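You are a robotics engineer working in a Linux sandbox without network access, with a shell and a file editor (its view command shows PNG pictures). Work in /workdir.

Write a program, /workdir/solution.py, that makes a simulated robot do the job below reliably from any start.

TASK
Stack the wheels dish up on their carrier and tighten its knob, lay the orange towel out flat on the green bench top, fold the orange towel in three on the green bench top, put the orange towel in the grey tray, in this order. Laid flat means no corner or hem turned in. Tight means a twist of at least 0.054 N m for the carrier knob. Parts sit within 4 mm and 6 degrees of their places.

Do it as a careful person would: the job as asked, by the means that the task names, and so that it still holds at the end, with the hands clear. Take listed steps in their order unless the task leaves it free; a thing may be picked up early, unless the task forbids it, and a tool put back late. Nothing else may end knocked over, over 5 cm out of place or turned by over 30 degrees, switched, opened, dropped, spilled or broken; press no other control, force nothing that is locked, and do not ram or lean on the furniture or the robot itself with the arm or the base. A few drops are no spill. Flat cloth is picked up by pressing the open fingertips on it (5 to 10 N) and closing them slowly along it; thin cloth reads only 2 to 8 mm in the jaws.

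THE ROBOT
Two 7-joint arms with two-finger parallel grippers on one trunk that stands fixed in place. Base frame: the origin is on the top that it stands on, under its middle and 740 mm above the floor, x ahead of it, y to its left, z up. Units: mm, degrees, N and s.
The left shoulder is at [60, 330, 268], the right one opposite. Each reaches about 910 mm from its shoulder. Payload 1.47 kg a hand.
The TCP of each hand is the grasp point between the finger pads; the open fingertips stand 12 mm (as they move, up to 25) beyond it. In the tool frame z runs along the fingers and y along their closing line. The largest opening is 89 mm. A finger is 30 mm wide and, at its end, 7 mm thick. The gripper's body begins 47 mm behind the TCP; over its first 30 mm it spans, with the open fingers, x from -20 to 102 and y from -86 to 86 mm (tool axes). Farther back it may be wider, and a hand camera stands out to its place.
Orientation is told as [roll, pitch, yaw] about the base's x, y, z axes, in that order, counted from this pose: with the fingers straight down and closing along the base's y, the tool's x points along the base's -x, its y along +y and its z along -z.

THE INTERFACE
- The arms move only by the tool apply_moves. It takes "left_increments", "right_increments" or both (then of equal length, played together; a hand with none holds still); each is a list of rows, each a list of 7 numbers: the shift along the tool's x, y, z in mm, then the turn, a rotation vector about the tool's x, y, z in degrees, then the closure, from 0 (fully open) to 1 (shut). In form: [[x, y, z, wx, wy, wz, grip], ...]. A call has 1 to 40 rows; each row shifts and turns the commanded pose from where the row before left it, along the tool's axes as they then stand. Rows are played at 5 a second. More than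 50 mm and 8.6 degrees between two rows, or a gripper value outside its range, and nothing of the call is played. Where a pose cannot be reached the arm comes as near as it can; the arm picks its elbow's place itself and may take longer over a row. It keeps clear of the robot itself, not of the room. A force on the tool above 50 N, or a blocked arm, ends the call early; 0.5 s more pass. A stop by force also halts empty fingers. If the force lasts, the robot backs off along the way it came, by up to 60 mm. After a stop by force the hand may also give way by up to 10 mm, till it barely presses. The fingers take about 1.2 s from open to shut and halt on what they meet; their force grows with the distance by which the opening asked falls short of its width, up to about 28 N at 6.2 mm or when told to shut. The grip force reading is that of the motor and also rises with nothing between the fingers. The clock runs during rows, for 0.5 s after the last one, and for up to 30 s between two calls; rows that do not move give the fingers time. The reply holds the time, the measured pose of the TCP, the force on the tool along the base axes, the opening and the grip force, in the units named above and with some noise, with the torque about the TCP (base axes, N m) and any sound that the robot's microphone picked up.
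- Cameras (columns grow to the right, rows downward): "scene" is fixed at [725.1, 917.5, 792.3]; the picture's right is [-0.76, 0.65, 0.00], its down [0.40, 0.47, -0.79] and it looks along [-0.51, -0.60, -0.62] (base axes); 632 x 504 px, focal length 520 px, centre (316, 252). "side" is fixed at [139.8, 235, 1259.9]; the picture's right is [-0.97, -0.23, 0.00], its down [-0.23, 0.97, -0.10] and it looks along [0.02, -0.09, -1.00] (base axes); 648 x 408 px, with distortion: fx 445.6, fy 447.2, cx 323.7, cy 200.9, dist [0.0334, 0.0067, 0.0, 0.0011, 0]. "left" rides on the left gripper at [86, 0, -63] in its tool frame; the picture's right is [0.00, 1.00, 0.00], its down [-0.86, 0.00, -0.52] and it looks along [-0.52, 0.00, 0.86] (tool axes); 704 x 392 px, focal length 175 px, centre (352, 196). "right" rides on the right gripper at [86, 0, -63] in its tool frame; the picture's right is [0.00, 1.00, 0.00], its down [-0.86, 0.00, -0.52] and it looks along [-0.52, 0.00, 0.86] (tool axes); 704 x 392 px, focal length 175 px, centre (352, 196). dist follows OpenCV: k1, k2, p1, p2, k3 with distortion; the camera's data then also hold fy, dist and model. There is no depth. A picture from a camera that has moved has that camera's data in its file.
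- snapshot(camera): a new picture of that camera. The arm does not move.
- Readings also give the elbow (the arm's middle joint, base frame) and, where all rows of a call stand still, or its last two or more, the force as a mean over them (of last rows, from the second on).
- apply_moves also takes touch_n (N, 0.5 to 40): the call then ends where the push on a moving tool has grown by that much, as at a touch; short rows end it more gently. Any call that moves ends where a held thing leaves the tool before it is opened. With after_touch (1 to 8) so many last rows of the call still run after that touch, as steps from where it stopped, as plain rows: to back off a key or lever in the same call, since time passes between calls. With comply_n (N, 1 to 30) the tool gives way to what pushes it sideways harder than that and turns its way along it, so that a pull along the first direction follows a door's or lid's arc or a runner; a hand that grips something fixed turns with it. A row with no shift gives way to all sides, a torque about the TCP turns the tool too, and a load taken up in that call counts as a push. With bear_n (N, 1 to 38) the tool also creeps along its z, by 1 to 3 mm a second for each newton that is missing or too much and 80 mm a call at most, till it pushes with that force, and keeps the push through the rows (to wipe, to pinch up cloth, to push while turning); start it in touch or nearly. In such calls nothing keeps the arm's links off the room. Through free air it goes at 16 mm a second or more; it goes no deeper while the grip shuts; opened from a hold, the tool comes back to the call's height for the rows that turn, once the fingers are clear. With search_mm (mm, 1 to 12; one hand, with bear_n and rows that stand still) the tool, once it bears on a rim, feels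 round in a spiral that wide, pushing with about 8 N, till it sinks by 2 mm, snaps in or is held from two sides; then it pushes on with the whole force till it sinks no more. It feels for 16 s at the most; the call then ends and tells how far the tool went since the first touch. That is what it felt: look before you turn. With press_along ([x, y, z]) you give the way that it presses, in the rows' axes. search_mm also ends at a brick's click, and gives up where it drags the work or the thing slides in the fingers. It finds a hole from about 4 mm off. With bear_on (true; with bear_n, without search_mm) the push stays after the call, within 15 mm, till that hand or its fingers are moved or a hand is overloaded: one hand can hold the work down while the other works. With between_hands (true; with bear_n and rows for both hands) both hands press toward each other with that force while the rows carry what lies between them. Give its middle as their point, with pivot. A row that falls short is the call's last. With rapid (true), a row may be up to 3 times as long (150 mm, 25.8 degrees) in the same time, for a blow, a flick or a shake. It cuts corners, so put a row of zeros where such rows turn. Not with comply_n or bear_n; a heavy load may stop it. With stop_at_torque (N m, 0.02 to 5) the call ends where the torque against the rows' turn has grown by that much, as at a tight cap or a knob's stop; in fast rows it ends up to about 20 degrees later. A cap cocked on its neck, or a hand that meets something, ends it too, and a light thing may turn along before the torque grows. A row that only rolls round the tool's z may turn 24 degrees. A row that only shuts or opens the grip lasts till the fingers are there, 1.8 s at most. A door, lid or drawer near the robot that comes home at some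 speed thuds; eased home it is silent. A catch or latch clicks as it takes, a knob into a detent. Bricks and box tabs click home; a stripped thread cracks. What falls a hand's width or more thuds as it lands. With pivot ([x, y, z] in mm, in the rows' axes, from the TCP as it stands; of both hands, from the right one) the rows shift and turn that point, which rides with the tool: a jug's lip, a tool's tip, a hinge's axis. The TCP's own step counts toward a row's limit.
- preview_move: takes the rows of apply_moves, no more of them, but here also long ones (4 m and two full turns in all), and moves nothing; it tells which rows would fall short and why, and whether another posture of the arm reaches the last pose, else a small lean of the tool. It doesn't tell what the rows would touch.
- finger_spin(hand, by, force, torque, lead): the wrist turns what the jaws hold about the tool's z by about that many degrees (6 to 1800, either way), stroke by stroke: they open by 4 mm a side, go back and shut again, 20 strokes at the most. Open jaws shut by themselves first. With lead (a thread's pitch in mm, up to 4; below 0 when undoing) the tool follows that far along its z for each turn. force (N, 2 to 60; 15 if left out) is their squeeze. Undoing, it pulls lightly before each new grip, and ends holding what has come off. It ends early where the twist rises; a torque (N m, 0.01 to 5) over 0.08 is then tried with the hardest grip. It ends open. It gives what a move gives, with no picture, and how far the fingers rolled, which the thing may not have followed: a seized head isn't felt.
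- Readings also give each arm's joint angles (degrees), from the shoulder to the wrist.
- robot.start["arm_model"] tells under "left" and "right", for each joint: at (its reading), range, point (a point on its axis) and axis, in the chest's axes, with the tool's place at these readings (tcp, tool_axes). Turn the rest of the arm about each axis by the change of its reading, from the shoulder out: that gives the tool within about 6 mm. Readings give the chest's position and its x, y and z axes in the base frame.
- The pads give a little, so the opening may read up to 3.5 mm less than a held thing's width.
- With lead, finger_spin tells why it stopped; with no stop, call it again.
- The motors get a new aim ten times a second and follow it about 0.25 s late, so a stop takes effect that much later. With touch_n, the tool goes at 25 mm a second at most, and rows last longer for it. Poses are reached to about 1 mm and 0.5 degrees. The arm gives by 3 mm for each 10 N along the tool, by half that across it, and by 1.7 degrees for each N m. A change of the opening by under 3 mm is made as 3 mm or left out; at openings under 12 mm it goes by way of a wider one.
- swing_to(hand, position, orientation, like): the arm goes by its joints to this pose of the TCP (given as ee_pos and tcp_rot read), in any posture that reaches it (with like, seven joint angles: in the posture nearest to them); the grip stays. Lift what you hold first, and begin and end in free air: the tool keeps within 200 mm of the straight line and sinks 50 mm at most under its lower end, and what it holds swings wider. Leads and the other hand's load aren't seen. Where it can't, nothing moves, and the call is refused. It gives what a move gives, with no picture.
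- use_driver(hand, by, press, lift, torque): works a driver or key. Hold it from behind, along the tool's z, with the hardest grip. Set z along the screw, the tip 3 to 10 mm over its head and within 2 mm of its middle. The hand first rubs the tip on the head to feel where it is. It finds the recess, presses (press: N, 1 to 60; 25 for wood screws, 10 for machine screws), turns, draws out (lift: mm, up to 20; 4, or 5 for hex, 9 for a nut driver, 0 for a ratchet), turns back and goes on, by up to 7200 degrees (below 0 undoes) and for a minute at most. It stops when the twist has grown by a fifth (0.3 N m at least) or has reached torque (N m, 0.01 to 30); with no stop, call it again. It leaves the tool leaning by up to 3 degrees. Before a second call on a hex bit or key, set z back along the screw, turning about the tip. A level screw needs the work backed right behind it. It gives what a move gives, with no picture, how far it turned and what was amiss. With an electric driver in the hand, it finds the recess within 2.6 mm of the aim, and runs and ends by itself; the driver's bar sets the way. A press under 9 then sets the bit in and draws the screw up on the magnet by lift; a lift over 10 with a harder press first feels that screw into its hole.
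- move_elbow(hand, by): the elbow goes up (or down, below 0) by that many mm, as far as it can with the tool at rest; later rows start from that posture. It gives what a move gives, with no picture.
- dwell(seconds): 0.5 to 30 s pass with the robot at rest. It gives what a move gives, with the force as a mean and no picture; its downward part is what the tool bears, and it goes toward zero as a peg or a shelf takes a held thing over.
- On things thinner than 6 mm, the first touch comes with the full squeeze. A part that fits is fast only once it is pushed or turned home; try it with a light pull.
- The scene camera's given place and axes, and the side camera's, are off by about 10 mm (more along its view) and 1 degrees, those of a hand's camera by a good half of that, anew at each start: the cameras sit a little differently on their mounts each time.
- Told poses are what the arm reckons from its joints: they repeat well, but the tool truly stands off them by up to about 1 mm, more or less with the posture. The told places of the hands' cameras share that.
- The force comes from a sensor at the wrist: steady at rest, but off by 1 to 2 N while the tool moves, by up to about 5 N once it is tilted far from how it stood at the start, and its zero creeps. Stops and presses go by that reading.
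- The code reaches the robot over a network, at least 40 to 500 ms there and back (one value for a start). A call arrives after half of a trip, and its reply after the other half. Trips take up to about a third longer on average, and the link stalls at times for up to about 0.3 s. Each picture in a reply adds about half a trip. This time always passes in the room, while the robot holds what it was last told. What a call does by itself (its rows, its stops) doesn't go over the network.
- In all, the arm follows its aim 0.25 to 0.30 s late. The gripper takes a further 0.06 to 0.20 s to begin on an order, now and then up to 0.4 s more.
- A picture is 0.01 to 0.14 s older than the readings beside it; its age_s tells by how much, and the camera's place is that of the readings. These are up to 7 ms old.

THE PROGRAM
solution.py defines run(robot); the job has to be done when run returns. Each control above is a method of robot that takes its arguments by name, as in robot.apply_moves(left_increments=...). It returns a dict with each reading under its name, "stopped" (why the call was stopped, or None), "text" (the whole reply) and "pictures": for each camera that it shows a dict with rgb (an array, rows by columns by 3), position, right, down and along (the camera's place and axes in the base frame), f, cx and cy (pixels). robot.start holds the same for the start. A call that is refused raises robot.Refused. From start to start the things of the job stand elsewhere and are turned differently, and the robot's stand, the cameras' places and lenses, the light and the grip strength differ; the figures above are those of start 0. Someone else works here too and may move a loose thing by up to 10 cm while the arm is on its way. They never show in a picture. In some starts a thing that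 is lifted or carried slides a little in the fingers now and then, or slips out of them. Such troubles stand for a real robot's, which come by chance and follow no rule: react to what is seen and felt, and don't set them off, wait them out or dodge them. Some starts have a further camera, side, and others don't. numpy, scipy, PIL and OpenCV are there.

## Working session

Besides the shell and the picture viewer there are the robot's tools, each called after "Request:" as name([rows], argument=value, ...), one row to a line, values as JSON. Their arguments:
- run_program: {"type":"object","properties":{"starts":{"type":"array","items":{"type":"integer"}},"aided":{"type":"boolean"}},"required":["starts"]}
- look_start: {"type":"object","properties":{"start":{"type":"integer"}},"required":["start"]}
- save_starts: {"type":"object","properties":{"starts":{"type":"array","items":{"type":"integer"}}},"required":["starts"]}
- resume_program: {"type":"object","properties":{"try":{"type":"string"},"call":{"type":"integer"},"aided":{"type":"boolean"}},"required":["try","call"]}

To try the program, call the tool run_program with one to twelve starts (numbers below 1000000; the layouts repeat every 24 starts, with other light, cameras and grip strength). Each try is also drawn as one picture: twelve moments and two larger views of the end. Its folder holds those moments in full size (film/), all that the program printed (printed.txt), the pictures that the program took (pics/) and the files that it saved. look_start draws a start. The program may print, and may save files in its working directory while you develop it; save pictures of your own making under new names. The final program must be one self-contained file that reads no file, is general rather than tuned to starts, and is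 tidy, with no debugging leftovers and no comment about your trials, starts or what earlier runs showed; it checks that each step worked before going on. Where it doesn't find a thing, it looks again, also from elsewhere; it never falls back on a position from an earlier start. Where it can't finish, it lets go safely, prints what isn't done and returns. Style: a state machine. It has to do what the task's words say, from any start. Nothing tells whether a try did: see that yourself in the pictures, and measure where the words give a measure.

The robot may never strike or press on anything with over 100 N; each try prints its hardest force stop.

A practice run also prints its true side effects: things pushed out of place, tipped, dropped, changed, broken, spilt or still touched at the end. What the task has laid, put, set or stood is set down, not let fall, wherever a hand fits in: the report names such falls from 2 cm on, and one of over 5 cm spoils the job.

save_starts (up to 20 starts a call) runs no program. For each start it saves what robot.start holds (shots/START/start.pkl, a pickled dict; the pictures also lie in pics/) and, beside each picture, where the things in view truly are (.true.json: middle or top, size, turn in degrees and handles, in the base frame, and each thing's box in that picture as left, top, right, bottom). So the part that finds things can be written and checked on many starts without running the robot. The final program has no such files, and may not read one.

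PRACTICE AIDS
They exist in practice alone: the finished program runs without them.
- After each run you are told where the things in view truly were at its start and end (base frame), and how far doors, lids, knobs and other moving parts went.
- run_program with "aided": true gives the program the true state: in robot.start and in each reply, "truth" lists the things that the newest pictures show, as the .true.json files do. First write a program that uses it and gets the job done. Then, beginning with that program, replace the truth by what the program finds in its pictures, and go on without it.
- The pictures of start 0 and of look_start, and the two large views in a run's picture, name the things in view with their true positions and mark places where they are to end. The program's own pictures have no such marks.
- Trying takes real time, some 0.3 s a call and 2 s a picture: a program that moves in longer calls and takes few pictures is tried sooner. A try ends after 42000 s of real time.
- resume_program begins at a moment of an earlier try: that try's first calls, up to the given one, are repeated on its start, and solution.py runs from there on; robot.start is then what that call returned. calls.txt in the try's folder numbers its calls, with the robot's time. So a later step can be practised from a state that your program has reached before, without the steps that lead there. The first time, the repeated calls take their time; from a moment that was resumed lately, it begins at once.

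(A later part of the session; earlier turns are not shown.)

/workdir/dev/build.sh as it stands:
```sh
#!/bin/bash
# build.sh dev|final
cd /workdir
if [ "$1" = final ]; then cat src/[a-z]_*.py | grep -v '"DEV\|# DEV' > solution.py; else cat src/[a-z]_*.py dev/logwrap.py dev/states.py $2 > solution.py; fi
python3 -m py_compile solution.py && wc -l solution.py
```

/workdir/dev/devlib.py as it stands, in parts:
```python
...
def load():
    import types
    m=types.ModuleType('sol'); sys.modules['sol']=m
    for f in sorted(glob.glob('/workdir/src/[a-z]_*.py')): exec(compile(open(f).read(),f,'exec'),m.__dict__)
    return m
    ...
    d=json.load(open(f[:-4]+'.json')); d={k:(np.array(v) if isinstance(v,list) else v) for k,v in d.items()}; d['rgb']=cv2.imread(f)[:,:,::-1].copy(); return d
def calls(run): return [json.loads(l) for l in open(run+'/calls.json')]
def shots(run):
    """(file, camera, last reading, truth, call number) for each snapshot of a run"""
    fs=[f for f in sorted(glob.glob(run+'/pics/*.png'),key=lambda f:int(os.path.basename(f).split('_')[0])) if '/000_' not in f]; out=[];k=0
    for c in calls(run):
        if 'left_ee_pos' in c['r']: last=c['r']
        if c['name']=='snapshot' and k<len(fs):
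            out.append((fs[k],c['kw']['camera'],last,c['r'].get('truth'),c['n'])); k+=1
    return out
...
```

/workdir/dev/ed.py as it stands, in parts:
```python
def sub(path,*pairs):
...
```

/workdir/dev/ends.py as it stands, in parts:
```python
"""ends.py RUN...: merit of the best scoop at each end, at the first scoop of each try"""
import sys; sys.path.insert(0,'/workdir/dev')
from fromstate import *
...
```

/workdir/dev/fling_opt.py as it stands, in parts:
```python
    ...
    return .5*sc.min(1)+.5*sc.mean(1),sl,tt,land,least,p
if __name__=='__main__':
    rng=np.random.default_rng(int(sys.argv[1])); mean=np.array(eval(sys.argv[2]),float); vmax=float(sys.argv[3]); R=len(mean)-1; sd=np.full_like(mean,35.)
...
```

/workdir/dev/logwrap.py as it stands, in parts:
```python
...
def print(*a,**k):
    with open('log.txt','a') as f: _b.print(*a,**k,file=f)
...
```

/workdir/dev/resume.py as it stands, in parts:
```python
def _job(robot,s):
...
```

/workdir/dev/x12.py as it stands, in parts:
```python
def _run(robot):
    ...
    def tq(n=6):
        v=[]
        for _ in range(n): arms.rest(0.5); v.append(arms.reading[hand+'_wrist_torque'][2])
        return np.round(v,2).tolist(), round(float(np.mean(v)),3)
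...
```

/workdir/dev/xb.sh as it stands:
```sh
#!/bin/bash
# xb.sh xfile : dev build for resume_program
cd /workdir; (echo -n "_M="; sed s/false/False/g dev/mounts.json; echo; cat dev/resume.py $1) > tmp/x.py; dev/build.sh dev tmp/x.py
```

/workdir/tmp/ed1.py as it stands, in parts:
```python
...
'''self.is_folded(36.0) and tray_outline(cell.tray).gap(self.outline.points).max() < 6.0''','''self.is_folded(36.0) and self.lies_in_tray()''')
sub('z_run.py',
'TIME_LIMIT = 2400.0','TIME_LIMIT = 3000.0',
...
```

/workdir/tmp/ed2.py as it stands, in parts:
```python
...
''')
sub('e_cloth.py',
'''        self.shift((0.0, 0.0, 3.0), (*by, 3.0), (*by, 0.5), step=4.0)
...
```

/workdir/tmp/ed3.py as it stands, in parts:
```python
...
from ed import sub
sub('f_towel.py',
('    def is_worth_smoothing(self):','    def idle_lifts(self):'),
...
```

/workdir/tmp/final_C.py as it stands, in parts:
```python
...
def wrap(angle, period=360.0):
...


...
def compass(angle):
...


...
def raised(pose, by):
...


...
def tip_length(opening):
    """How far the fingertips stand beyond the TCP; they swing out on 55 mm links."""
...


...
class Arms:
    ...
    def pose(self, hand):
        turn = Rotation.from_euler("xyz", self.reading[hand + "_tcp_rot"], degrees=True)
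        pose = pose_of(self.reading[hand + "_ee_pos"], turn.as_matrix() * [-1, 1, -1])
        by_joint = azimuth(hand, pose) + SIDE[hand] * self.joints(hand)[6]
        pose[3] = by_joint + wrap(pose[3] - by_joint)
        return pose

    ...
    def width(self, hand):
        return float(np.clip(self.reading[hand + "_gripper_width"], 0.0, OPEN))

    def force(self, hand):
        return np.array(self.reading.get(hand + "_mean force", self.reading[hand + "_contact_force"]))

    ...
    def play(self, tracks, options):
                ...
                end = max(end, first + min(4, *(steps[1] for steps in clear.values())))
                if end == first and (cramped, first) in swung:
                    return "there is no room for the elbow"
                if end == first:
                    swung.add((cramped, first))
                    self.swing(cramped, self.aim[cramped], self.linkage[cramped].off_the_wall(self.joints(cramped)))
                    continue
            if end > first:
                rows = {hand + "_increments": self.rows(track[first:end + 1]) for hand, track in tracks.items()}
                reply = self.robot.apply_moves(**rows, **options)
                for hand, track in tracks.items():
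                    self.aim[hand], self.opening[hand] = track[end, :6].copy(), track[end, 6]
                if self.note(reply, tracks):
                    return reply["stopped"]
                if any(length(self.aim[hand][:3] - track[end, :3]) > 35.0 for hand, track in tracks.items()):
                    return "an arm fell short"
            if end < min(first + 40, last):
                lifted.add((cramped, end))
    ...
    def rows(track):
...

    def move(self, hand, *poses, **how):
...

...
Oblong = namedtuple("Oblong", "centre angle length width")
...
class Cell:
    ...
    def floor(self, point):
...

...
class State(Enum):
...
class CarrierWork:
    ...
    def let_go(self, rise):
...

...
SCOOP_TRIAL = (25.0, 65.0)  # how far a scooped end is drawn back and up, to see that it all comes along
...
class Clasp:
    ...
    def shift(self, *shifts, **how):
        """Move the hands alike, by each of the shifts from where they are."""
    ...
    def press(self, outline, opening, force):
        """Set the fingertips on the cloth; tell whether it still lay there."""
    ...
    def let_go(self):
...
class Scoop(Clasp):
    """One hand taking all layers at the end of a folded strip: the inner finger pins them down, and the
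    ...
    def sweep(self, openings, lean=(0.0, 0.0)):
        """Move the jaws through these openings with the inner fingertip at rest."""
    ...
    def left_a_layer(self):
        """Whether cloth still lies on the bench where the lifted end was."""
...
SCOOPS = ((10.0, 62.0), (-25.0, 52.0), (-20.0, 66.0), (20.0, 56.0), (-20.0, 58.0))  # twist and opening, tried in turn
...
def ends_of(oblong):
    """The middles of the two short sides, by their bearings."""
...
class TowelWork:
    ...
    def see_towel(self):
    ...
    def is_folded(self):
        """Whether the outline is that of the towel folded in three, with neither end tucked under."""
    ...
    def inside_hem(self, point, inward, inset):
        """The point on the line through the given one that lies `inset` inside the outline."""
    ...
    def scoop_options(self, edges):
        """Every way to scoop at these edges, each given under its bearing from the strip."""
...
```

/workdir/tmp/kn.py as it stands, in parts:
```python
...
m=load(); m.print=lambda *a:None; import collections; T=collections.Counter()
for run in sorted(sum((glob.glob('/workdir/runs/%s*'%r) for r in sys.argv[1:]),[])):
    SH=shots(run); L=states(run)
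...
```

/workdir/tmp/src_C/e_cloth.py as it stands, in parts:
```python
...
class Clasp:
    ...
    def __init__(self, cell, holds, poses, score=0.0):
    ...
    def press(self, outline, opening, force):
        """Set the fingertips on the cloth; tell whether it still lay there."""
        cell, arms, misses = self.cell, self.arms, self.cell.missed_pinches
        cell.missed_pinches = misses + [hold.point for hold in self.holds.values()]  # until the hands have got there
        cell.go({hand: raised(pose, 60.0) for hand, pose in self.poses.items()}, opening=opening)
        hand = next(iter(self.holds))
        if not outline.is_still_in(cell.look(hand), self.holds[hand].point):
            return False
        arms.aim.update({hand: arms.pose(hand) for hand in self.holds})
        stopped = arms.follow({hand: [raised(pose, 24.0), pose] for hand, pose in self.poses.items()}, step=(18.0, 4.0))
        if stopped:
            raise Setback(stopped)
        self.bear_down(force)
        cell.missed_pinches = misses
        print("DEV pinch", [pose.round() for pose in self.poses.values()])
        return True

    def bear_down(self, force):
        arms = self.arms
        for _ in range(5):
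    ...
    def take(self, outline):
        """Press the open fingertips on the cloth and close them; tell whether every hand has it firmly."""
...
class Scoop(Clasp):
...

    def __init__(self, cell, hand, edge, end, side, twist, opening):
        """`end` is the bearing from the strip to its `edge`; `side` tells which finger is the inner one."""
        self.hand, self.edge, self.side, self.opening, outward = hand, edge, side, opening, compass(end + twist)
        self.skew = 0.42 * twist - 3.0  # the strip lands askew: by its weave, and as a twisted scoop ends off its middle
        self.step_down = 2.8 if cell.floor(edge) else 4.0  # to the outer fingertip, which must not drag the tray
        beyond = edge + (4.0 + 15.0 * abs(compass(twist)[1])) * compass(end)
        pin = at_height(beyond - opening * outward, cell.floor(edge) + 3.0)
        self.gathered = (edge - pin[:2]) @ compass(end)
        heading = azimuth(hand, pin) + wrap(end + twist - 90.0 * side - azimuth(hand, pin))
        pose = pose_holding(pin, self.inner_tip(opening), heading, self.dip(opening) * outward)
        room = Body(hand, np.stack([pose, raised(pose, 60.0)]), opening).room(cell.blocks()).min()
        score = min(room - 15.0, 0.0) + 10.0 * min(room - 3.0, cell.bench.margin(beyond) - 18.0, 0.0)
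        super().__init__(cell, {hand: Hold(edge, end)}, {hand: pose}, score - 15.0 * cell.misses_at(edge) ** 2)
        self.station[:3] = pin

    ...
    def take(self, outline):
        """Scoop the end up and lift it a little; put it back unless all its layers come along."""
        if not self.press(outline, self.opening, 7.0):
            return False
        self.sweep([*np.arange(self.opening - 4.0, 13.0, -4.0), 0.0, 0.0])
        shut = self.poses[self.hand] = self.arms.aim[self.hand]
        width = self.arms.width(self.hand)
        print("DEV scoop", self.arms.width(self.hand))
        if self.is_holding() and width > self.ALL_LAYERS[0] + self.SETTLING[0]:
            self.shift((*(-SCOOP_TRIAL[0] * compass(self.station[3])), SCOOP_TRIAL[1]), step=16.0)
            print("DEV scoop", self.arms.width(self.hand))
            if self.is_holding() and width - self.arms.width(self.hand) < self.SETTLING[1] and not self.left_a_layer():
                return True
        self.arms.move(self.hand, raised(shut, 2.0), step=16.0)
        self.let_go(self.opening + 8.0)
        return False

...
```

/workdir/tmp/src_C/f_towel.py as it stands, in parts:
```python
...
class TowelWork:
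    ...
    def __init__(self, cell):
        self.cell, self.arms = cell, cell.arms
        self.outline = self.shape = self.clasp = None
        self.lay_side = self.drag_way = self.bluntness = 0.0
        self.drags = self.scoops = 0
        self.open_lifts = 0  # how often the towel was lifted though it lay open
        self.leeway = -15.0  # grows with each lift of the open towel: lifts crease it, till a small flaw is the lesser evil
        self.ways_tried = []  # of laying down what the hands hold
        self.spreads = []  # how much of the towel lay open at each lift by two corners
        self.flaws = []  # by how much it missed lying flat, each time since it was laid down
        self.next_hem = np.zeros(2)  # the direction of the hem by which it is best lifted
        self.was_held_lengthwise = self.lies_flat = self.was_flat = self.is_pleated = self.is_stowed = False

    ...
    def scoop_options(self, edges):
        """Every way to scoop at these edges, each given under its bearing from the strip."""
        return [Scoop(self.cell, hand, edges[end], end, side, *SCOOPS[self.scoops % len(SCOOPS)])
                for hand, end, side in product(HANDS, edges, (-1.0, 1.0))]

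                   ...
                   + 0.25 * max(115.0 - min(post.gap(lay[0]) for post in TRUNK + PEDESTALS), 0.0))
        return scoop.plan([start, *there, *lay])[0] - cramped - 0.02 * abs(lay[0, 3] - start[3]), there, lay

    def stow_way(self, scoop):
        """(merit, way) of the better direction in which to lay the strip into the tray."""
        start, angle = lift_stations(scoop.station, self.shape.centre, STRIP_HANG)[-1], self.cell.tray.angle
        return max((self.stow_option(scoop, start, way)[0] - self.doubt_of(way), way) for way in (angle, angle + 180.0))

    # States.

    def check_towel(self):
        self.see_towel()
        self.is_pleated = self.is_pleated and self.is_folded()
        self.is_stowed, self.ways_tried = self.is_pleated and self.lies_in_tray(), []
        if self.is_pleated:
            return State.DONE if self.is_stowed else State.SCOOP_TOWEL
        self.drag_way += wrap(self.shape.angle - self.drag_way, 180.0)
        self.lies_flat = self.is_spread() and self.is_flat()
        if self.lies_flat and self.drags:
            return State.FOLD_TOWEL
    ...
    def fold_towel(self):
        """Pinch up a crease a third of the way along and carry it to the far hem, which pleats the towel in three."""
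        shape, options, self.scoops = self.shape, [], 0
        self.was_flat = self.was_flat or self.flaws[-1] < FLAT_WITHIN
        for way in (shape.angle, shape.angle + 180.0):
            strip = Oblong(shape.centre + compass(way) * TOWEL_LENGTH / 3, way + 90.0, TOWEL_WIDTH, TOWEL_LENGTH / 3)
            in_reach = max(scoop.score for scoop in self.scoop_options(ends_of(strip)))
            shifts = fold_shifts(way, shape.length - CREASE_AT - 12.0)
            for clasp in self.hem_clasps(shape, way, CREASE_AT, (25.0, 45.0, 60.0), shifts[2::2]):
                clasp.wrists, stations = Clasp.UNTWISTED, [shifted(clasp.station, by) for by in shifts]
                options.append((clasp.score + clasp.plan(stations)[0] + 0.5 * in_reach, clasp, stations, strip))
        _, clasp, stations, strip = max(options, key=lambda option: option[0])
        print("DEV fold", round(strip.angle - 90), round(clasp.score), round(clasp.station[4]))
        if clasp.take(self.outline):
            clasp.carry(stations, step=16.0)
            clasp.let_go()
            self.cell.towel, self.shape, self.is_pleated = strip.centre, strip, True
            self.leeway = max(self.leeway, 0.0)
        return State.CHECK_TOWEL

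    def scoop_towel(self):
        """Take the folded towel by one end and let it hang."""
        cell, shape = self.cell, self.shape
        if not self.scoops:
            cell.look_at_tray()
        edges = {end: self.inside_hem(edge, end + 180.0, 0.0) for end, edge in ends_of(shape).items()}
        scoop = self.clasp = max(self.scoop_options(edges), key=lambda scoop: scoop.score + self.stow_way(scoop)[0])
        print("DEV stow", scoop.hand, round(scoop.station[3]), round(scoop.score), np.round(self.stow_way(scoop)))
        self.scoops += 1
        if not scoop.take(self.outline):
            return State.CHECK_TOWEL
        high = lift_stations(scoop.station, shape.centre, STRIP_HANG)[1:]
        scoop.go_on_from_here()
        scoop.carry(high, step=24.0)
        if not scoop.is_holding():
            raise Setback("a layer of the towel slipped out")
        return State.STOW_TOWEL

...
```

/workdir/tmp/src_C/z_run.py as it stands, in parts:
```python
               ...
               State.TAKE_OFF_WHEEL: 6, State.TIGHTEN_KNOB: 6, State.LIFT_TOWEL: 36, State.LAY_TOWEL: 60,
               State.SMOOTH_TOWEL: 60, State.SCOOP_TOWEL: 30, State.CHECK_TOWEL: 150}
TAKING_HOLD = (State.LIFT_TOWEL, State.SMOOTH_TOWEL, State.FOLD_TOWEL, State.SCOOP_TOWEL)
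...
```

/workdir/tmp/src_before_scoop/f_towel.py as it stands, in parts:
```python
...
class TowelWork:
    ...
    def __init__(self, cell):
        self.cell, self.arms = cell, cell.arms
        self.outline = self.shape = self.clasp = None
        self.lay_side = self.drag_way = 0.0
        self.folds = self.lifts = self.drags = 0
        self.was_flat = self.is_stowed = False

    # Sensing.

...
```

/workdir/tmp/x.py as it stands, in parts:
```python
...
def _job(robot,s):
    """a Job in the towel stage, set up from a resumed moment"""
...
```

```bash
cd /workdir && cat > dev/scooph.py <<'EOF'
"""scooph.py RUN...: heights and forces before and after each sweep"""
import sys; sys.path.insert(0,'/workdir/dev')
from devlib import *
from scipy.spatial.transform import Rotation as R
m=load(); rows=[]
for run in sorted(sum((glob.glob('/workdir/runs/%s*'%r) for r in sys.argv[1:]),[])):
    if not os.path.exists(run+'/calls.json'): continue
    C=[c for c in calls(run) if 'left_ee_pos' in c['r']]
    for a,b in zip(C,C[1:]):
        if b['name']!='apply_moves': continue
        for h in m.HANDS:
            inc=b['kw'].get(h+'_increments')
            if inc and len(b['kw'])==1 and 10<len(inc)<20 and inc[-1][6]==1 and 48<a['r'][h+'_gripper_width']<70 and a['r'][h+'_ee_pos'][2]<35 and inc[0][6]<.5:
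                out=[]
                for r in (a['r'],b['r']):
                    A=R.from_euler('xyz',r[h+'_tcp_rot'],degrees=True).as_matrix()*[-1,1,-1]; w=r[h+'_gripper_width']
                    z=sorted(r[h+'_ee_pos'][2]+(A@[0,s*w/2,m.tip_length(w)])[2] for s in(-1,1)); out.append((z,r[h+'_contact_force'],r[h+'_wrist_torque'],A,w))
                o=np.sign(out[0][3][2,1])*-out[0][3][:,1]
                rows.append((run[-11:].replace('start',''),b['n'],h[0],out[0][4],out[1][4],*out[0][0],out[0][1][2],float(np.dot(out[0][1],o)),out[1][0][0],out[1][1][2],float(np.dot(out[1][1],o))))
if __name__=='__main__':
    for r in rows: print('%s #%d %s open %.0f -> %4.1f | tips %.1f %.1f Fz %.1f Fo %.1f | after z %.1f Fz %.1f Fo %.1f'%r)
EOF
python3 dev/scooph.py 057 058 059 060 053
```

```text
053_26 #310 r open 62 ->  6.8 | tips -0.1 3.4 Fz 5.4 Fo 0.4 | after z 2.3 Fz 6.0 Fo 1.3
053_31 #294 r open 62 ->  5.0 | tips 0.3 3.5 Fz 5.9 Fo -0.2 | after z 2.0 Fz 4.2 Fo 1.1
053_31 #305 r open 53 -> 13.2 | tips 1.3 4.5 Fz 5.2 Fo 0.5 | after z 2.1 Fz 5.1 Fo 1.1
053_31 #316 r open 67 ->  5.3 | tips 0.3 3.3 Fz 5.5 Fo -0.5 | after z 2.0 Fz 5.2 Fo -0.2
053_31 #328 r open 56 ->  6.3 | tips 1.4 4.4 Fz 6.4 Fo 0.8 | after z 2.4 Fz 4.5 Fo 1.5
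053_32 #300 r open 62 ->  7.0 | tips -0.1 3.3 Fz 5.3 Fo -0.2 | after z 1.5 Fz 5.3 Fo 0.8
053_33 #293 r open 62 ->  6.0 | tips 0.7 3.9 Fz 5.7 Fo -0.1 | after z 2.4 Fz 4.2 Fo 1.5
053_33 #468 r open 63 ->  6.0 | tips -0.1 3.1 Fz 7.4 Fo 0.5 | after z 2.2 Fz 5.6 Fo 0.3
053_33 #479 r open 54 -> 12.7 | tips -0.3 3.1 Fz 8.3 Fo 1.8 | after z 1.0 Fz 4.0 Fo 1.9
053_33 #492 r open 67 ->  6.0 | tips 0.1 3.6 Fz 5.4 Fo 1.1 | after z 2.1 Fz 2.5 Fo 1.1
053_34 #290 r open 62 ->  6.7 | tips 0.3 3.5 Fz 5.1 Fo -0.2 | after z 1.9 Fz 4.8 Fo 0.6
053_35 #351 r open 62 -> 12.1 | tips -0.2 2.8 Fz 5.2 Fo -0.7 | after z 2.0 Fz 6.8 Fo 1.4
053_35 #362 r open 52 ->  5.1 | tips 0.1 3.5 Fz 6.0 Fo -0.9 | after z 2.4 Fz 2.9 Fo 0.3
053_35 #374 r open 66 ->  5.1 | tips -0.4 3.0 Fz 5.7 Fo -0.4 | after z 1.9 Fz 4.3 Fo 0.8
053_35 #385 r open 57 ->  6.6 | tips -0.1 3.2 Fz 5.5 Fo -0.9 | after z 1.3 Fz 3.1 Fo 0.3
053_36 #365 r open 63 ->  6.6 | tips -0.1 3.5 Fz 6.2 Fo -0.7 | after z 1.8 Fz 4.7 Fo 0.7
053_37 #307 r open 63 ->  8.2 | tips -0.0 3.3 Fz 6.0 Fo 1.4 | after z 1.3 Fz 3.9 Fo 0.8
053_37 #320 r open 52 ->  9.9 | tips -0.5 2.7 Fz 6.0 Fo -1.3 | after z 1.7 Fz 5.7 Fo -0.1
053_37 #331 r open 66 -> 11.2 | tips -0.7 2.8 Fz 5.4 Fo -1.0 | after z 0.6 Fz 4.2 Fo 0.3
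053_37 #342 r open 57 ->  8.2 | tips 0.0 2.9 Fz 6.3 Fo 1.2 | after z 1.3 Fz 5.1 Fo 2.2
053_38 #222 r open 62 ->  7.6 | tips 0.4 3.6 Fz 6.1 Fo 0.4 | after z 1.4 Fz 5.1 Fo 0.9
053_38 #235 r open 53 ->  6.4 | tips 0.6 4.4 Fz 5.7 Fo 1.0 | after z 4.5 Fz 5.1 Fo 0.4
053_38 #249 r open 67 -> 10.0 | tips 0.6 4.2 Fz 5.6 Fo 0.6 | after z 1.5 Fz 4.9 Fo 0.3
053_38 #262 r open 56 -> 10.4 | tips 0.2 3.6 Fz 5.6 Fo 0.4 | after z 1.4 Fz 5.2 Fo 1.2
053_38 #275 r open 58 ->  6.4 | tips 0.7 4.1 Fz 6.5 Fo 1.0 | after z 1.7 Fz 5.8 Fo 1.0
053_39 #232 r open 62 ->  7.5 | tips 0.2 3.5 Fz 5.7 Fo -0.5 | after z 1.5 Fz 4.3 Fo 0.3
053_40 #273 l open 63 -> 10.9 | tips -0.5 2.9 Fz 5.1 Fo -0.4 | after z 1.2 Fz 5.0 Fo 0.5
053_40 #285 l open 53 ->  3.6 | tips -0.4 2.8 Fz 5.3 Fo -1.1 | after z 2.1 Fz 5.5 Fo 0.1
053_40 #296 l open 67 -> 10.0 | tips -0.4 2.9 Fz 5.1 Fo -1.1 | after z 0.7 Fz 4.6 Fo -0.4
053_40 #307 l open 56 -> 12.4 | tips -0.4 3.0 Fz 5.3 Fo -0.9 | after z 1.5 Fz 4.0 Fo 0.8
053_40 #319 l open 59 -> 12.1 | tips -0.4 2.8 Fz 5.1 Fo -1.2 | after z 0.7 Fz 4.7 Fo 0.0
053_40 #333 l open 63 -> 11.2 | tips -0.5 2.5 Fz 5.9 Fo -1.0 | after z 0.9 Fz 5.1 Fo 0.7
053_40 #344 l open 52 ->  5.3 | tips -0.1 3.1 Fz 5.7 Fo -1.7 | after z 1.5 Fz 3.9 Fo -0.6
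053_40 #358 r open 66 ->  6.5 | tips 0.5 3.6 Fz 7.2 Fo 1.7 | after z 1.5 Fz 4.5 Fo 1.2
053_41 #431 l open 63 ->  6.5 | tips 0.7 4.0 Fz 5.2 Fo 1.1 | after z 1.7 Fz 4.2 Fo 1.2
057_57 #14 r open 63 ->  4.5 | tips 0.3 3.4 Fz 6.2 Fo 0.1 | after z 3.2 Fz 7.8 Fo 0.5
057_57 #27 r open 52 ->  3.8 | tips 0.4 3.7 Fz 5.9 Fo -1.0 | after z 2.6 Fz 5.8 Fo -1.4
057_57 #41 r open 66 -> 11.9 | tips -0.1 3.2 Fz 6.0 Fo -0.9 | after z 1.3 Fz 5.5 Fo -0.1
057_57 #54 r open 57 ->  4.5 | tips 0.2 3.3 Fz 6.5 Fo -0.5 | after z 2.8 Fz 6.2 Fo -1.1
057_57 #67 r open 59 ->  5.6 | tips 0.2 3.3 Fz 6.2 Fo -0.7 | after z 2.0 Fz 6.1 Fo -0.4
057_57 #80 r open 62 ->  6.6 | tips 0.4 3.6 Fz 5.2 Fo -0.2 | after z 1.9 Fz 4.7 Fo 1.1
058_57 #8 r open 52 -> 10.5 | tips 0.5 3.7 Fz 7.7 Fo 0.7 | after z 1.6 Fz 6.0 Fo 0.1
058_57 #26 r open 63 ->  4.9 | tips 0.4 3.8 Fz 5.1 Fo 0.3 | after z 2.8 Fz 5.3 Fo -0.6
058_57 #38 r open 58 ->  3.8 | tips 0.6 3.8 Fz 5.1 Fo 0.2 | after z 4.1 Fz 7.8 Fo 0.9
058_57 #51 r open 57 ->  4.5 | tips 0.3 3.6 Fz 5.1 Fo -0.3 | after z 2.9 Fz 4.5 Fo 0.2
058_57 #61 r open 56 -> 13.3 | tips 1.0 4.4 Fz 5.2 Fo 0.7 | after z 2.3 Fz 4.5 Fo 0.9
058_57 #78 r open 59 ->  5.2 | tips 0.6 3.7 Fz 5.1 Fo -0.9 | after z 2.2 Fz 4.0 Fo 0.9
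058_57 #89 r open 67 ->  5.9 | tips 0.5 4.0 Fz 6.9 Fo 0.7 | after z 1.9 Fz 6.4 Fo 1.2
058_57 #103 r open 59 ->  4.9 | tips 0.3 3.4 Fz 6.3 Fo -1.3 | after z 2.2 Fz 5.1 Fo 0.1
058_57 #113 r open 52 ->  5.2 | tips 0.8 4.1 Fz 5.2 Fo -0.0 | after z 2.7 Fz 4.2 Fo 0.4
058_57 #125 r open 58 ->  5.2 | tips 0.3 3.3 Fz 6.3 Fo -0.4 | after z 2.1 Fz 5.2 Fo 0.8
059_57 #12 r open 53 ->  6.6 | tips 0.3 3.4 Fz 5.8 Fo 0.2 | after z 2.0 Fz 4.6 Fo 0.3
059_57 #24 r open 56 ->  4.5 | tips 0.4 4.0 Fz 5.3 Fo 0.1 | after z 3.2 Fz 5.6 Fo 0.7
059_57 #38 r open 53 ->  6.3 | tips 0.3 3.5 Fz 5.8 Fo -0.2 | after z 1.7 Fz 5.2 Fo 0.3
059_57 #51 r open 67 ->  6.3 | tips 0.7 3.8 Fz 6.6 Fo 1.6 | after z 3.8 Fz 9.1 Fo 1.2
059_57 #65 r open 63 ->  8.8 | tips 0.0 3.3 Fz 6.1 Fo -0.3 | after z 1.9 Fz 4.4 Fo 0.9
059_57 #81 r open 57 ->  8.4 | tips 0.1 3.5 Fz 6.3 Fo 0.2 | after z 1.9 Fz 5.4 Fo -0.3
059_57 #94 r open 52 ->  7.3 | tips 0.8 3.9 Fz 5.1 Fo -0.9 | after z 2.4 Fz 3.9 Fo 0.7
059_57 #106 r open 56 ->  6.3 | tips 0.7 4.3 Fz 5.8 Fo 0.4 | after z 1.8 Fz 4.2 Fo 0.5
059_57 #120 r open 57 ->  7.3 | tips 0.1 3.4 Fz 6.1 Fo -0.7 | after z 1.8 Fz 4.4 Fo 0.4
059_57 #133 r open 53 ->  7.3 | tips 0.8 4.2 Fz 7.5 Fo 1.3 | after z 2.2 Fz 5.5 Fo 1.0
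060_57 #8 r open 58 ->  6.6 | tips 0.5 4.0 Fz 5.6 Fo 1.3 | after z 3.5 Fz 6.3 Fo 1.1
060_57 #25 r open 62 ->  4.9 | tips 0.3 3.3 Fz 5.6 Fo -0.9 | after z 2.4 Fz 4.2 Fo 0.8
060_57 #36 r open 66 ->  5.2 | tips 0.4 3.7 Fz 7.0 Fo 1.1 | after z 2.1 Fz 5.2 Fo 0.7
060_57 #47 r open 56 ->  4.9 | tips 0.4 3.7 Fz 5.3 Fo -0.6 | after z 4.1 Fz 7.0 Fo -0.7
060_57 #58 r open 53 ->  5.9 | tips 0.5 3.9 Fz 6.8 Fo 1.0 | after z 6.8 Fz 10.8 Fo -1.5
060_57 #71 r open 61 -> 11.5 | tips 0.1 3.6 Fz 5.4 Fo -0.2 | after z 1.3 Fz 3.7 Fo 1.1
060_57 #84 r open 67 ->  4.9 | tips 0.6 3.7 Fz 7.1 Fo 2.1 | after z 2.5 Fz 5.3 Fo -0.0
060_57 #96 r open 58 ->  7.7 | tips 0.4 3.8 Fz 5.3 Fo -0.7 | after z 1.6 Fz 4.0 Fo 1.2
060_57 #109 r open 56 ->  5.9 | tips 0.4 3.6 Fz 5.4 Fo 0.1 | after z 2.2 Fz 6.2 Fo 0.2
060_57 #125 r open 56 ->  5.6 | tips 0.3 3.5 Fz 5.2 Fo -0.9 | after z 3.1 Fz 5.0 Fo 0.5
```

```bash
cd /workdir && cat > dev/x19.py <<'EOF'
def _run(robot):
    job=_job(robot,57); cell,tw=job.cell,job.towel; arms=cell.arms
    rng=np.random.default_rng(int(_time.time()*1000)%100000)
    cell.towel=np.array([445.,20.]); tw.shape=Oblong(cell.towel,92.,260.,120.); tw.is_pleated=tw.was_flat=True
    first=int(rng.integers(2)); SD=5.5
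    Scoop.dip=lambda self,opening:min(math.degrees(SD/(opening+7.0)),8.0)
    for k in range(10):
        tw.see_towel(); ok=tw.is_folded()
        if not ok and tw.shape.length<235: break
        edges={end:tw.inside_hem(e,end+180.,0.) for end,e in ends_of(tw.shape).items()}
        end=sorted(edges,key=lambda e:edges[e][1])[(k+first)%2]; tw.scoops=int(rng.integers(5))
        s=max(tw.scoop_options({end:edges[end]}),key=lambda s:s.score+5*(s.hand=='right'))
        s.press(tw.outline,s.opening,9.); s.sweep([*np.arange(s.opening-4.,13.,-4.),0.,0.]); W=[arms.width(s.hand)]
        shut=arms.aim[s.hand]; tr=''
        if W[-1]>5.7:
            s.shift((*(-SCOOP_TRIAL[0]*compass(s.station[3])),SCOOP_TRIAL[1]),step=16.); tr=(arms.width(s.hand),bool(s.left_a_layer()),robot.n)
        print('X',k,round(end),SCOOPS[tw.scoops],np.round(tw.shape[2:]),W,tr)
        arms.move(s.hand,raised(shut,2.),step=16.); s.let_go(s.opening+8.)
EOF
dev/xb.sh dev/x19.py
```

```text
2661 solution.py
```

Request:
resume_program(try="056_start57", call=339, aided=true)

```text
start 57: the program ran to its end; ended at 937 s after 140 calls; force stops 0; side effects: none; picture: runs/061_start57/film.png
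truly, at the start (base frame, mm): wheel carrier middle [344.0, 340.0, 64.0], turned -38.0 degrees; dish wheel middle [314.0, 104.0, 13.0], turned -18.0 degrees; dish wheel middle [501.0, 162.0, 13.0], turned -23.0 degrees; dish wheel middle [461.0, 73.0, 13.0], turned 79.0 degrees; dish wheel middle [215.0, 207.0, 13.0], turned 64.0 degrees; carrier knob middle [248.0, 19.0, 9.0], turned 81.0 degrees; orange towel middle [301.0, -174.0, 16.0], its own corners [[257.0, -247.0, 1.0], [229.0, -150.0, 1.0], [427.0, -162.0, 1.0], [375.0, -291.0, 1.0]], 37% lying open; green bench top top [180.0, -120.0, 0.0], turned 90.0 degrees; grey tray top [303.0, -460.0, 4.0], turned 77.0 degrees; grey tray middle [303.0, -460.0, 13.0], turned 77.0 degrees
truly, at the end (base frame, mm): wheel carrier middle [344.0, 338.0, 64.0], turned -63.0 degrees; dish wheel middle [344.0, 338.0, 79.0], turned -43.0 degrees; dish wheel middle [344.0, 337.0, 53.0], turned -48.0 degrees; dish wheel middle [344.0, 337.0, 105.0], turned 52.0 degrees; dish wheel middle [344.0, 338.0, 27.0], turned 50.0 degrees; carrier knob middle [344.0, 338.0, 126.0], turned 91.0 degrees; orange towel middle [456.0, -25.0, 6.0], its own corners [[491.0, 87.0, 1.0], [499.0, -119.0, 1.0], [421.0, -146.0, 3.0], [392.0, 89.0, 1.0]], 32% lying open; green bench top top [180.0, -120.0, 0.0], turned 90.0 degrees; grey tray top [303.0, -460.0, 4.0], turned 77.0 degrees
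```

Request:
resume_program(try="056_start57", call=339, aided=true)

```text
start 57: the program ran to its end; ended at 935 s after 141 calls; force stops 0; side effects: none; picture: runs/062_start57/film.png
truly, at the start (base frame, mm): wheel carrier middle [344.0, 340.0, 64.0], turned -38.0 degrees; dish wheel middle [314.0, 104.0, 13.0], turned -18.0 degrees; dish wheel middle [501.0, 162.0, 13.0], turned -23.0 degrees; dish wheel middle [461.0, 73.0, 13.0], turned 79.0 degrees; dish wheel middle [215.0, 207.0, 13.0], turned 64.0 degrees; carrier knob middle [248.0, 19.0, 9.0], turned 81.0 degrees; orange towel middle [301.0, -174.0, 16.0], its own corners [[257.0, -247.0, 1.0], [229.0, -150.0, 1.0], [427.0, -162.0, 1.0], [375.0, -291.0, 1.0]], 37% lying open; green bench top top [180.0, -120.0, 0.0], turned 90.0 degrees; grey tray top [303.0, -460.0, 4.0], turned 77.0 degrees; grey tray middle [303.0, -460.0, 13.0], turned 77.0 degrees
truly, at the end (base frame, mm): wheel carrier middle [344.0, 338.0, 64.0], turned -63.0 degrees; dish wheel middle [344.0, 338.0, 79.0], turned -43.0 degrees; dish wheel middle [344.0, 337.0, 53.0], turned -48.0 degrees; dish wheel middle [344.0, 337.0, 105.0], turned 52.0 degrees; dish wheel middle [344.0, 338.0, 27.0], turned 50.0 degrees; carrier knob middle [344.0, 338.0, 126.0], turned 91.0 degrees; orange towel middle [435.0, -2.0, 7.0], its own corners [[465.0, 88.0, 1.0], [464.0, -107.0, 1.0], [391.0, -116.0, 1.0], [375.0, 104.0, 21.0]], 32% lying open; green bench top top [180.0, -120.0, 0.0], turned 90.0 degrees; grey tray top [303.0, -460.0, 4.0], turned 77.0 degrees; grey tray middle [303.0, -460.0, 13.0], turned 77.0 degrees
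```

```bash
cd /workdir && for r in 061 062; do echo $r; grep '^X\|Error\|Trace' runs/${r}_start57/log.txt | cut -c1-150; done; python3 dev/scooph.py 061 062
```

```text
061
X 0 -86 (-20.0, 58.0) [274. 124.] [10.8] (10.8, False, 10)
X 1 91 (20.0, 56.0) [271. 125.] [4.5] 
X 2 -90 (20.0, 56.0) [262. 128.] [10.5] (10.1, False, 40)
X 3 90 (10.0, 62.0) [257. 119.] [11.2] (4.9, False, 54)
X 4 -86 (-25.0, 52.0) [253. 130.] [6.3] (5.9, False, 66)
X 5 89 (10.0, 62.0) [251. 123.] [5.9] (5.2, False, 80)
X 6 -87 (-20.0, 66.0) [251. 129.] [6.6] (6.6, False, 92)
X 7 95 (-20.0, 58.0) [248. 125.] [7.7] (5.9, False, 110)
X 8 -86 (-20.0, 66.0) [251. 126.] [6.3] (5.9, False, 123)
X 9 93 (10.0, 62.0) [249. 125.] [5.9] (5.9, False, 137)
062
X 0 94 (-25.0, 52.0) [274. 124.] [6.6] (6.3, False, 16)
X 1 -87 (-20.0, 66.0) [265. 126.] [10.5] (10.1, False, 28)
X 2 89 (-20.0, 58.0) [269. 126.] [5.9] (5.9, False, 46)
X 3 266 (-20.0, 66.0) [262. 127.] [4.9] 
X 4 87 (-25.0, 52.0) [266. 121.] [6.6] (6.3, False, 70)
X 5 265 (-20.0, 58.0) [259. 125.] [5.6] 
X 6 88 (-25.0, 52.0) [260. 123.] [6.3] (6.3, False, 97)
X 7 264 (10.0, 62.0) [253. 127.] [8.0] (5.2, False, 109)
X 8 89 (-25.0, 52.0) [261. 126.] [7.3] (7.3, False, 124)
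X 9 266 (-20.0, 66.0) [255. 125.] [6.3] (6.3, False, 138)
061_57 #8 r open 59 -> 10.8 | tips 0.6 5.2 Fz 7.7 Fo 1.5 | after z 2.0 Fz 3.0 Fo 0.4
061_57 #25 r open 57 ->  4.5 | tips -0.4 3.9 Fz 7.2 Fo 0.8 | after z 2.2 Fz 6.2 Fo 0.1
061_57 #38 r open 58 -> 10.5 | tips -1.4 3.5 Fz 7.6 Fo 0.8 | after z 1.7 Fz 8.4 Fo 0.4
061_57 #52 r open 62 -> 11.2 | tips -0.1 4.0 Fz 7.1 Fo 0.9 | after z 2.0 Fz 6.4 Fo 0.3
061_57 #64 r open 52 ->  6.3 | tips 0.7 5.2 Fz 7.4 Fo 0.8 | after z 2.9 Fz 4.0 Fo -0.4
061_57 #78 r open 64 ->  5.9 | tips -0.8 3.6 Fz 7.7 Fo 0.9 | after z 2.0 Fz 4.5 Fo 1.0
061_57 #90 r open 67 ->  6.6 | tips 0.6 5.1 Fz 7.3 Fo 1.3 | after z 2.3 Fz 3.4 Fo 0.9
061_57 #108 r open 59 ->  7.7 | tips -0.7 3.6 Fz 7.8 Fo 1.0 | after z 3.1 Fz 8.2 Fo 1.3
061_57 #121 r open 67 ->  6.3 | tips 0.4 4.7 Fz 8.9 Fo 1.7 | after z 1.9 Fz 5.2 Fo 1.1
061_57 #135 r open 63 ->  5.9 | tips -0.5 3.6 Fz 7.3 Fo 1.1 | after z 2.6 Fz 5.9 Fo 0.1
062_57 #14 r open 53 ->  6.6 | tips -1.0 3.5 Fz 8.4 Fo -0.8 | after z 1.9 Fz 7.6 Fo 1.1
062_57 #26 r open 67 -> 10.5 | tips 0.6 5.1 Fz 7.3 Fo 1.4 | after z 1.7 Fz 3.6 Fo 0.6
062_57 #44 r open 59 ->  5.9 | tips -0.6 3.5 Fz 7.9 Fo 0.5 | after z 1.6 Fz 7.7 Fo 0.8
062_57 #56 r open 66 ->  4.9 | tips 0.7 5.3 Fz 7.3 Fo 1.2 | after z 2.5 Fz 2.9 Fo 0.6
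062_57 #68 r open 53 ->  6.6 | tips -0.4 3.7 Fz 7.3 Fo 0.3 | after z 1.8 Fz 6.9 Fo -0.1
062_57 #80 r open 58 ->  5.6 | tips 0.8 5.1 Fz 8.3 Fo 1.5 | after z 2.4 Fz 3.8 Fo 0.5
062_57 #95 r open 53 ->  6.3 | tips -1.1 3.4 Fz 7.8 Fo 0.7 | after z 1.8 Fz 6.5 Fo -0.1
062_57 #107 r open 62 ->  8.0 | tips -0.1 4.0 Fz 7.6 Fo 1.2 | after z 4.7 Fz 9.3 Fo 0.9
062_57 #122 r open 53 ->  7.3 | tips -0.5 3.9 Fz 7.5 Fo 1.1 | after z 2.0 Fz 6.1 Fo 0.6
062_57 #136 r open 68 ->  6.3 | tips 0.6 5.1 Fz 9.3 Fo 1.7 | after z 1.8 Fz 5.4 Fo 1.1
```

```bash
cd /workdir && python3 - <<'EOF'
import sys; sys.path.insert(0,'dev')
from ed import sub
sub('e_cloth.py',
'''    def __init__(self, cell, hand, edge, end, side, twist, opening):
        """`end` is the bearing from the strip to its `edge`; `side` tells which finger is the inner one."""
''','''    def __init__(self, cell, hand, edge, end, side, twist, opening, is_deep):
        """`end` is the bearing from the strip to its `edge`; `side` tells which finger is the inner one.

        A deep scoop presses the outer fingertip on the bench, so that it does not ride over the lowest layer.
        """
''',
'''        self.step_down = 2.8 if cell.floor(edge) else 4.0  # to the outer fingertip, which must not drag the tray
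''','''        self.step_down, self.force = (5.5, 9.0) if is_deep else (4.0, 7.0)  # to the outer fingertip, and on both
        if cell.floor(edge):
            self.step_down, self.force = 2.8, 7.0  # the tray must not be dragged
        self.bite = 0.0  # what the jaws read when the end was put back
''',
'''        if not self.press(outline, self.opening, 7.0):
''','''        if not self.press(outline, self.opening, self.force):
''',
'''                return True
        self.arms.move(self.hand, raised(shut, 2.0), step=16.0)
''','''                return True
        self.bite = self.arms.width(self.hand)
        self.arms.move(self.hand, raised(shut, 2.0), step=16.0)
''')
sub('f_towel.py',
'''        self.drags = self.scoops = 0
''','''        self.drags = 0
        self.ends_tried = []  # the bearings of the ends at which the folded towel has been scooped
        self.scoops_deep = False
''',
'''        return [Scoop(self.cell, hand, edges[end], end, side, *SCOOPS[self.scoops % len(SCOOPS)])
''','''        return [Scoop(self.cell, hand, edges[end], end, side, *SCOOPS[len(self.ends_tried) % len(SCOOPS)], self.scoops_deep)
''',
'''    # States.

    def check_towel(self):
''','''    def scoop_merit(self, scoop):
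        """Each round of misses at one end of the strip speaks for the other end."""
        misses = sum(abs(wrap(scoop.station[3] - end)) < 90.0 for end in self.ends_tried)
        return scoop.score + self.stow_way(scoop)[0] - 20.0 * (misses // len(SCOOPS))

    # States.

    def check_towel(self):
''',
'''        shape, options, self.scoops = self.shape, [], 0
''','''        shape, options, self.ends_tried = self.shape, [], []
''',
'''        if not self.scoops:
''','''        if not self.ends_tried:
''',
'''key=lambda scoop: scoop.score + self.stow_way(scoop)[0])
''','''key=self.scoop_merit)
''',
'''np.round(self.stow_way(scoop)))
        self.scoops += 1
        if not scoop.take(self.outline):
''','''np.round(self.stow_way(scoop)), self.scoops_deep)
        self.ends_tried.append(scoop.station[3])
        if not scoop.take(self.outline):
            self.scoops_deep = scoop.bite < Scoop.ALL_LAYERS[1]
''')
sub('z_run.py','State.SCOOP_TOWEL: 30, State.CHECK_TOWEL: 150','State.SCOOP_TOWEL: 80, State.CHECK_TOWEL: 200')
EOF
grep -n "\.scoops\b" src/*.py dev/dry.py dev/fakebot.py dev/dryx.py; cat dev/dryall.sh; dev/build.sh dev; (time dev/dryall.sh) 2>&1 | tail -32 | cut -c1-160
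```

```text
#!/bin/bash
cd /workdir
(timeout 550 python3 dev/dry.py q 0 1 2 3 4 5 6 7 8 9 > tmp/d1.txt 2>&1 &  timeout 550 python3 dev/dry.py q 10 11 12 13 14 15 16 17 18 19 > tmp/d2.txt 2>&1; wait); cat tmp/d1.txt tmp/d2.txt | sed 's/_TOWEL//g' | cut -c1-260
2644 solution.py
0 DONE 10 calls 74 elbows 8 t 132 cpu 10 -1.6 same 0.0 -0.9 [223@10 w10] D40/-7 F10/0/204 0.0 Sleft -80 0 [ -2. 207.] False 0.0 -0.1 -0.1 
1 DONE 10 calls 77 elbows 6 t 153 cpu 9 -1.8 same -1.9 -3.6 [222@-40 w-40] D15/-10 F-40/-4/204 0.0 Sright 50 0 [-1.  8.] False 0.0 0.0 -0.9 
2 DONE 12 calls 95 elbows 13 t 172 cpu 11 NOWAYs-18 -2.1 same -1.0 -3.4 [234@40 w-140] D40/0 F220/-10/213 -2.1 Sright -50 0 [ -1. -19.] False 0.0 -0.2 -0.5 
3 DONE 10 calls 72 elbows 8 t 143 cpu 15 -16.0 same -0.5 -0.5 [227@90 w90] D45/0 F90/0/204 -0.1 Sright 180 0 [ -1. 159.] False 0.0 0.0 -1.1 
4 DONE 9 calls 67 elbows 7 t 146 cpu 10 -3.4 same -0.9 -2.3 [220@-25 w155 EDGE] D0/-3 F-25/-4/204 0.0 Sright 65 0 [-1.  5.] False 0.0 0.0 -0.8 
5 DONE 10 calls 70 elbows 5 t 138 cpu 10 -1.1 same -0.7 -2.8 [226@50 w50] D30/-3 F50/-10/212 -1.3 Sleft -40 0 [ -1. -12.] False 0.0 -0.1 -0.2 
6 DONE 10 calls 83 elbows 10 t 167 cpu 14 -2.7 same -0.7 -3.2 [229@40 w-140] D45/0 F220/-13/213 -2.7 Sright -50 0 [ -3. 194.] False 0.0 0.0 -1.1 ['right joint1 
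7 DONE 10 calls 71 elbows 6 t 141 cpu 10 -2.1 same -1.7 -4.8 [220@0 w0] D40/-6 F0/0/203 0.0 Sright 90 0 [-1. 26.] False 0.0 0.0 -0.2 
8 DONE 10 calls 60 elbows 1 t 129 cpu 11 -0.1 same -2.7 -5.4 [231@0 w-180 EDGE] D35/0 F0/0/205 0.0 Sright 90 0 [ -3. 172.] False 0.0 0.0 -2.2 
9 DONE 10 calls 69 elbows 5 t 141 cpu 11 -1.9 same -1.9 -5.2 [221@0 w-180 EDGE] D35/0 F0/0/203 0.0 Sright 90 0 [ -2. 167.] False 0.0 0.0 -1.9 
10 DONE 10 calls 73 elbows 6 t 160 cpu 14 -4.1 same -1.6 -6.3 [222@25 w-155 EDGE] D45/0 F205/-9/213 -2.5 Sright -65 0 [ -2. 201.] False 0.0 0.0 0.0 ['left joint
11 DONE 10 calls 73 elbows 9 t 138 cpu 15 -6.2 same -2.8 -8.8 [215@0 w-180 EDGE] D15/0 F0/-9/205 0.0 Sright -90 0 [ -2. -22.] False 0.0 -0.2 -0.4 
12 DONE 10 calls 74 elbows 5 t 150 cpu 20 -4.3 same -1.4 -0.3 [227@110 w-70] D45/-4 F110/-3/205 -0.1 Sright 200 0 [ -0. 195.] False 0.0 0.0 0.0 
13 DONE 10 calls 75 elbows 5 t 147 cpu 9 -2.9 same -1.9 -1.2 [246@-35 w145] D25/0 F-35/-10/213 -0.8 Sright 235 0 [ -2. 169.] False 0.0 0.0 -1.0 
14 DONE 9 calls 63 elbows 6 t 132 cpu 9 -8.8 same -0.9 -3.8 [226@-45 w135] D0/-4 F-45/-4/205 0.0 Sright 45 0 [ -1. -27.] False 0.0 0.0 0.0 
15 DONE 10 calls 79 elbows 8 t 150 cpu 10 -1.9 same -0.5 -0.3 [241@0 w0] D40/-6 F0/0/204 0.0 Sright 90 0 [-2. 16.] False 0.0 0.0 -0.3 
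16 DONE 9 calls 55 elbows 5 t 111 cpu 8 -0.2 same -3.3 -7.0 [223@0 w-180 EDGE] D10/0 F180/-6/213 -2.3 Sright 90 0 [ -4. 184.] False 0.0 0.0 -2.0 
17 DONE 10 calls 76 elbows 6 t 140 cpu 11 0.0 same -2.4 -5.8 [226@5 w5] D45/-3 F185/-1/204 -1.0 Sleft 95 0 [ -3. 186.] False 0.0 -0.4 -0.4 
18 DONE 9 calls 57 elbows 4 t 110 cpu 11 -0.2 same -2.5 -8.5 [237@5 w-175 EDGE] D0/0 F185/-9/213 -1.7 Sright 95 -4 [ -3. 184.] False 0.0 0.0 -1.5 
19 DONE 9 calls 50 elbows 0 t 123 cpu 14 -1.2 same -1.1 -4.5 [222@25 w-155 EDGE] D0/-3 F25/-4/204 0.0 Sright -65 0 [-2.  5.] False 0.0 -0.7 -1.1 

real	2m1.183s
user	3m24.486s
sys	0m19.503s
```

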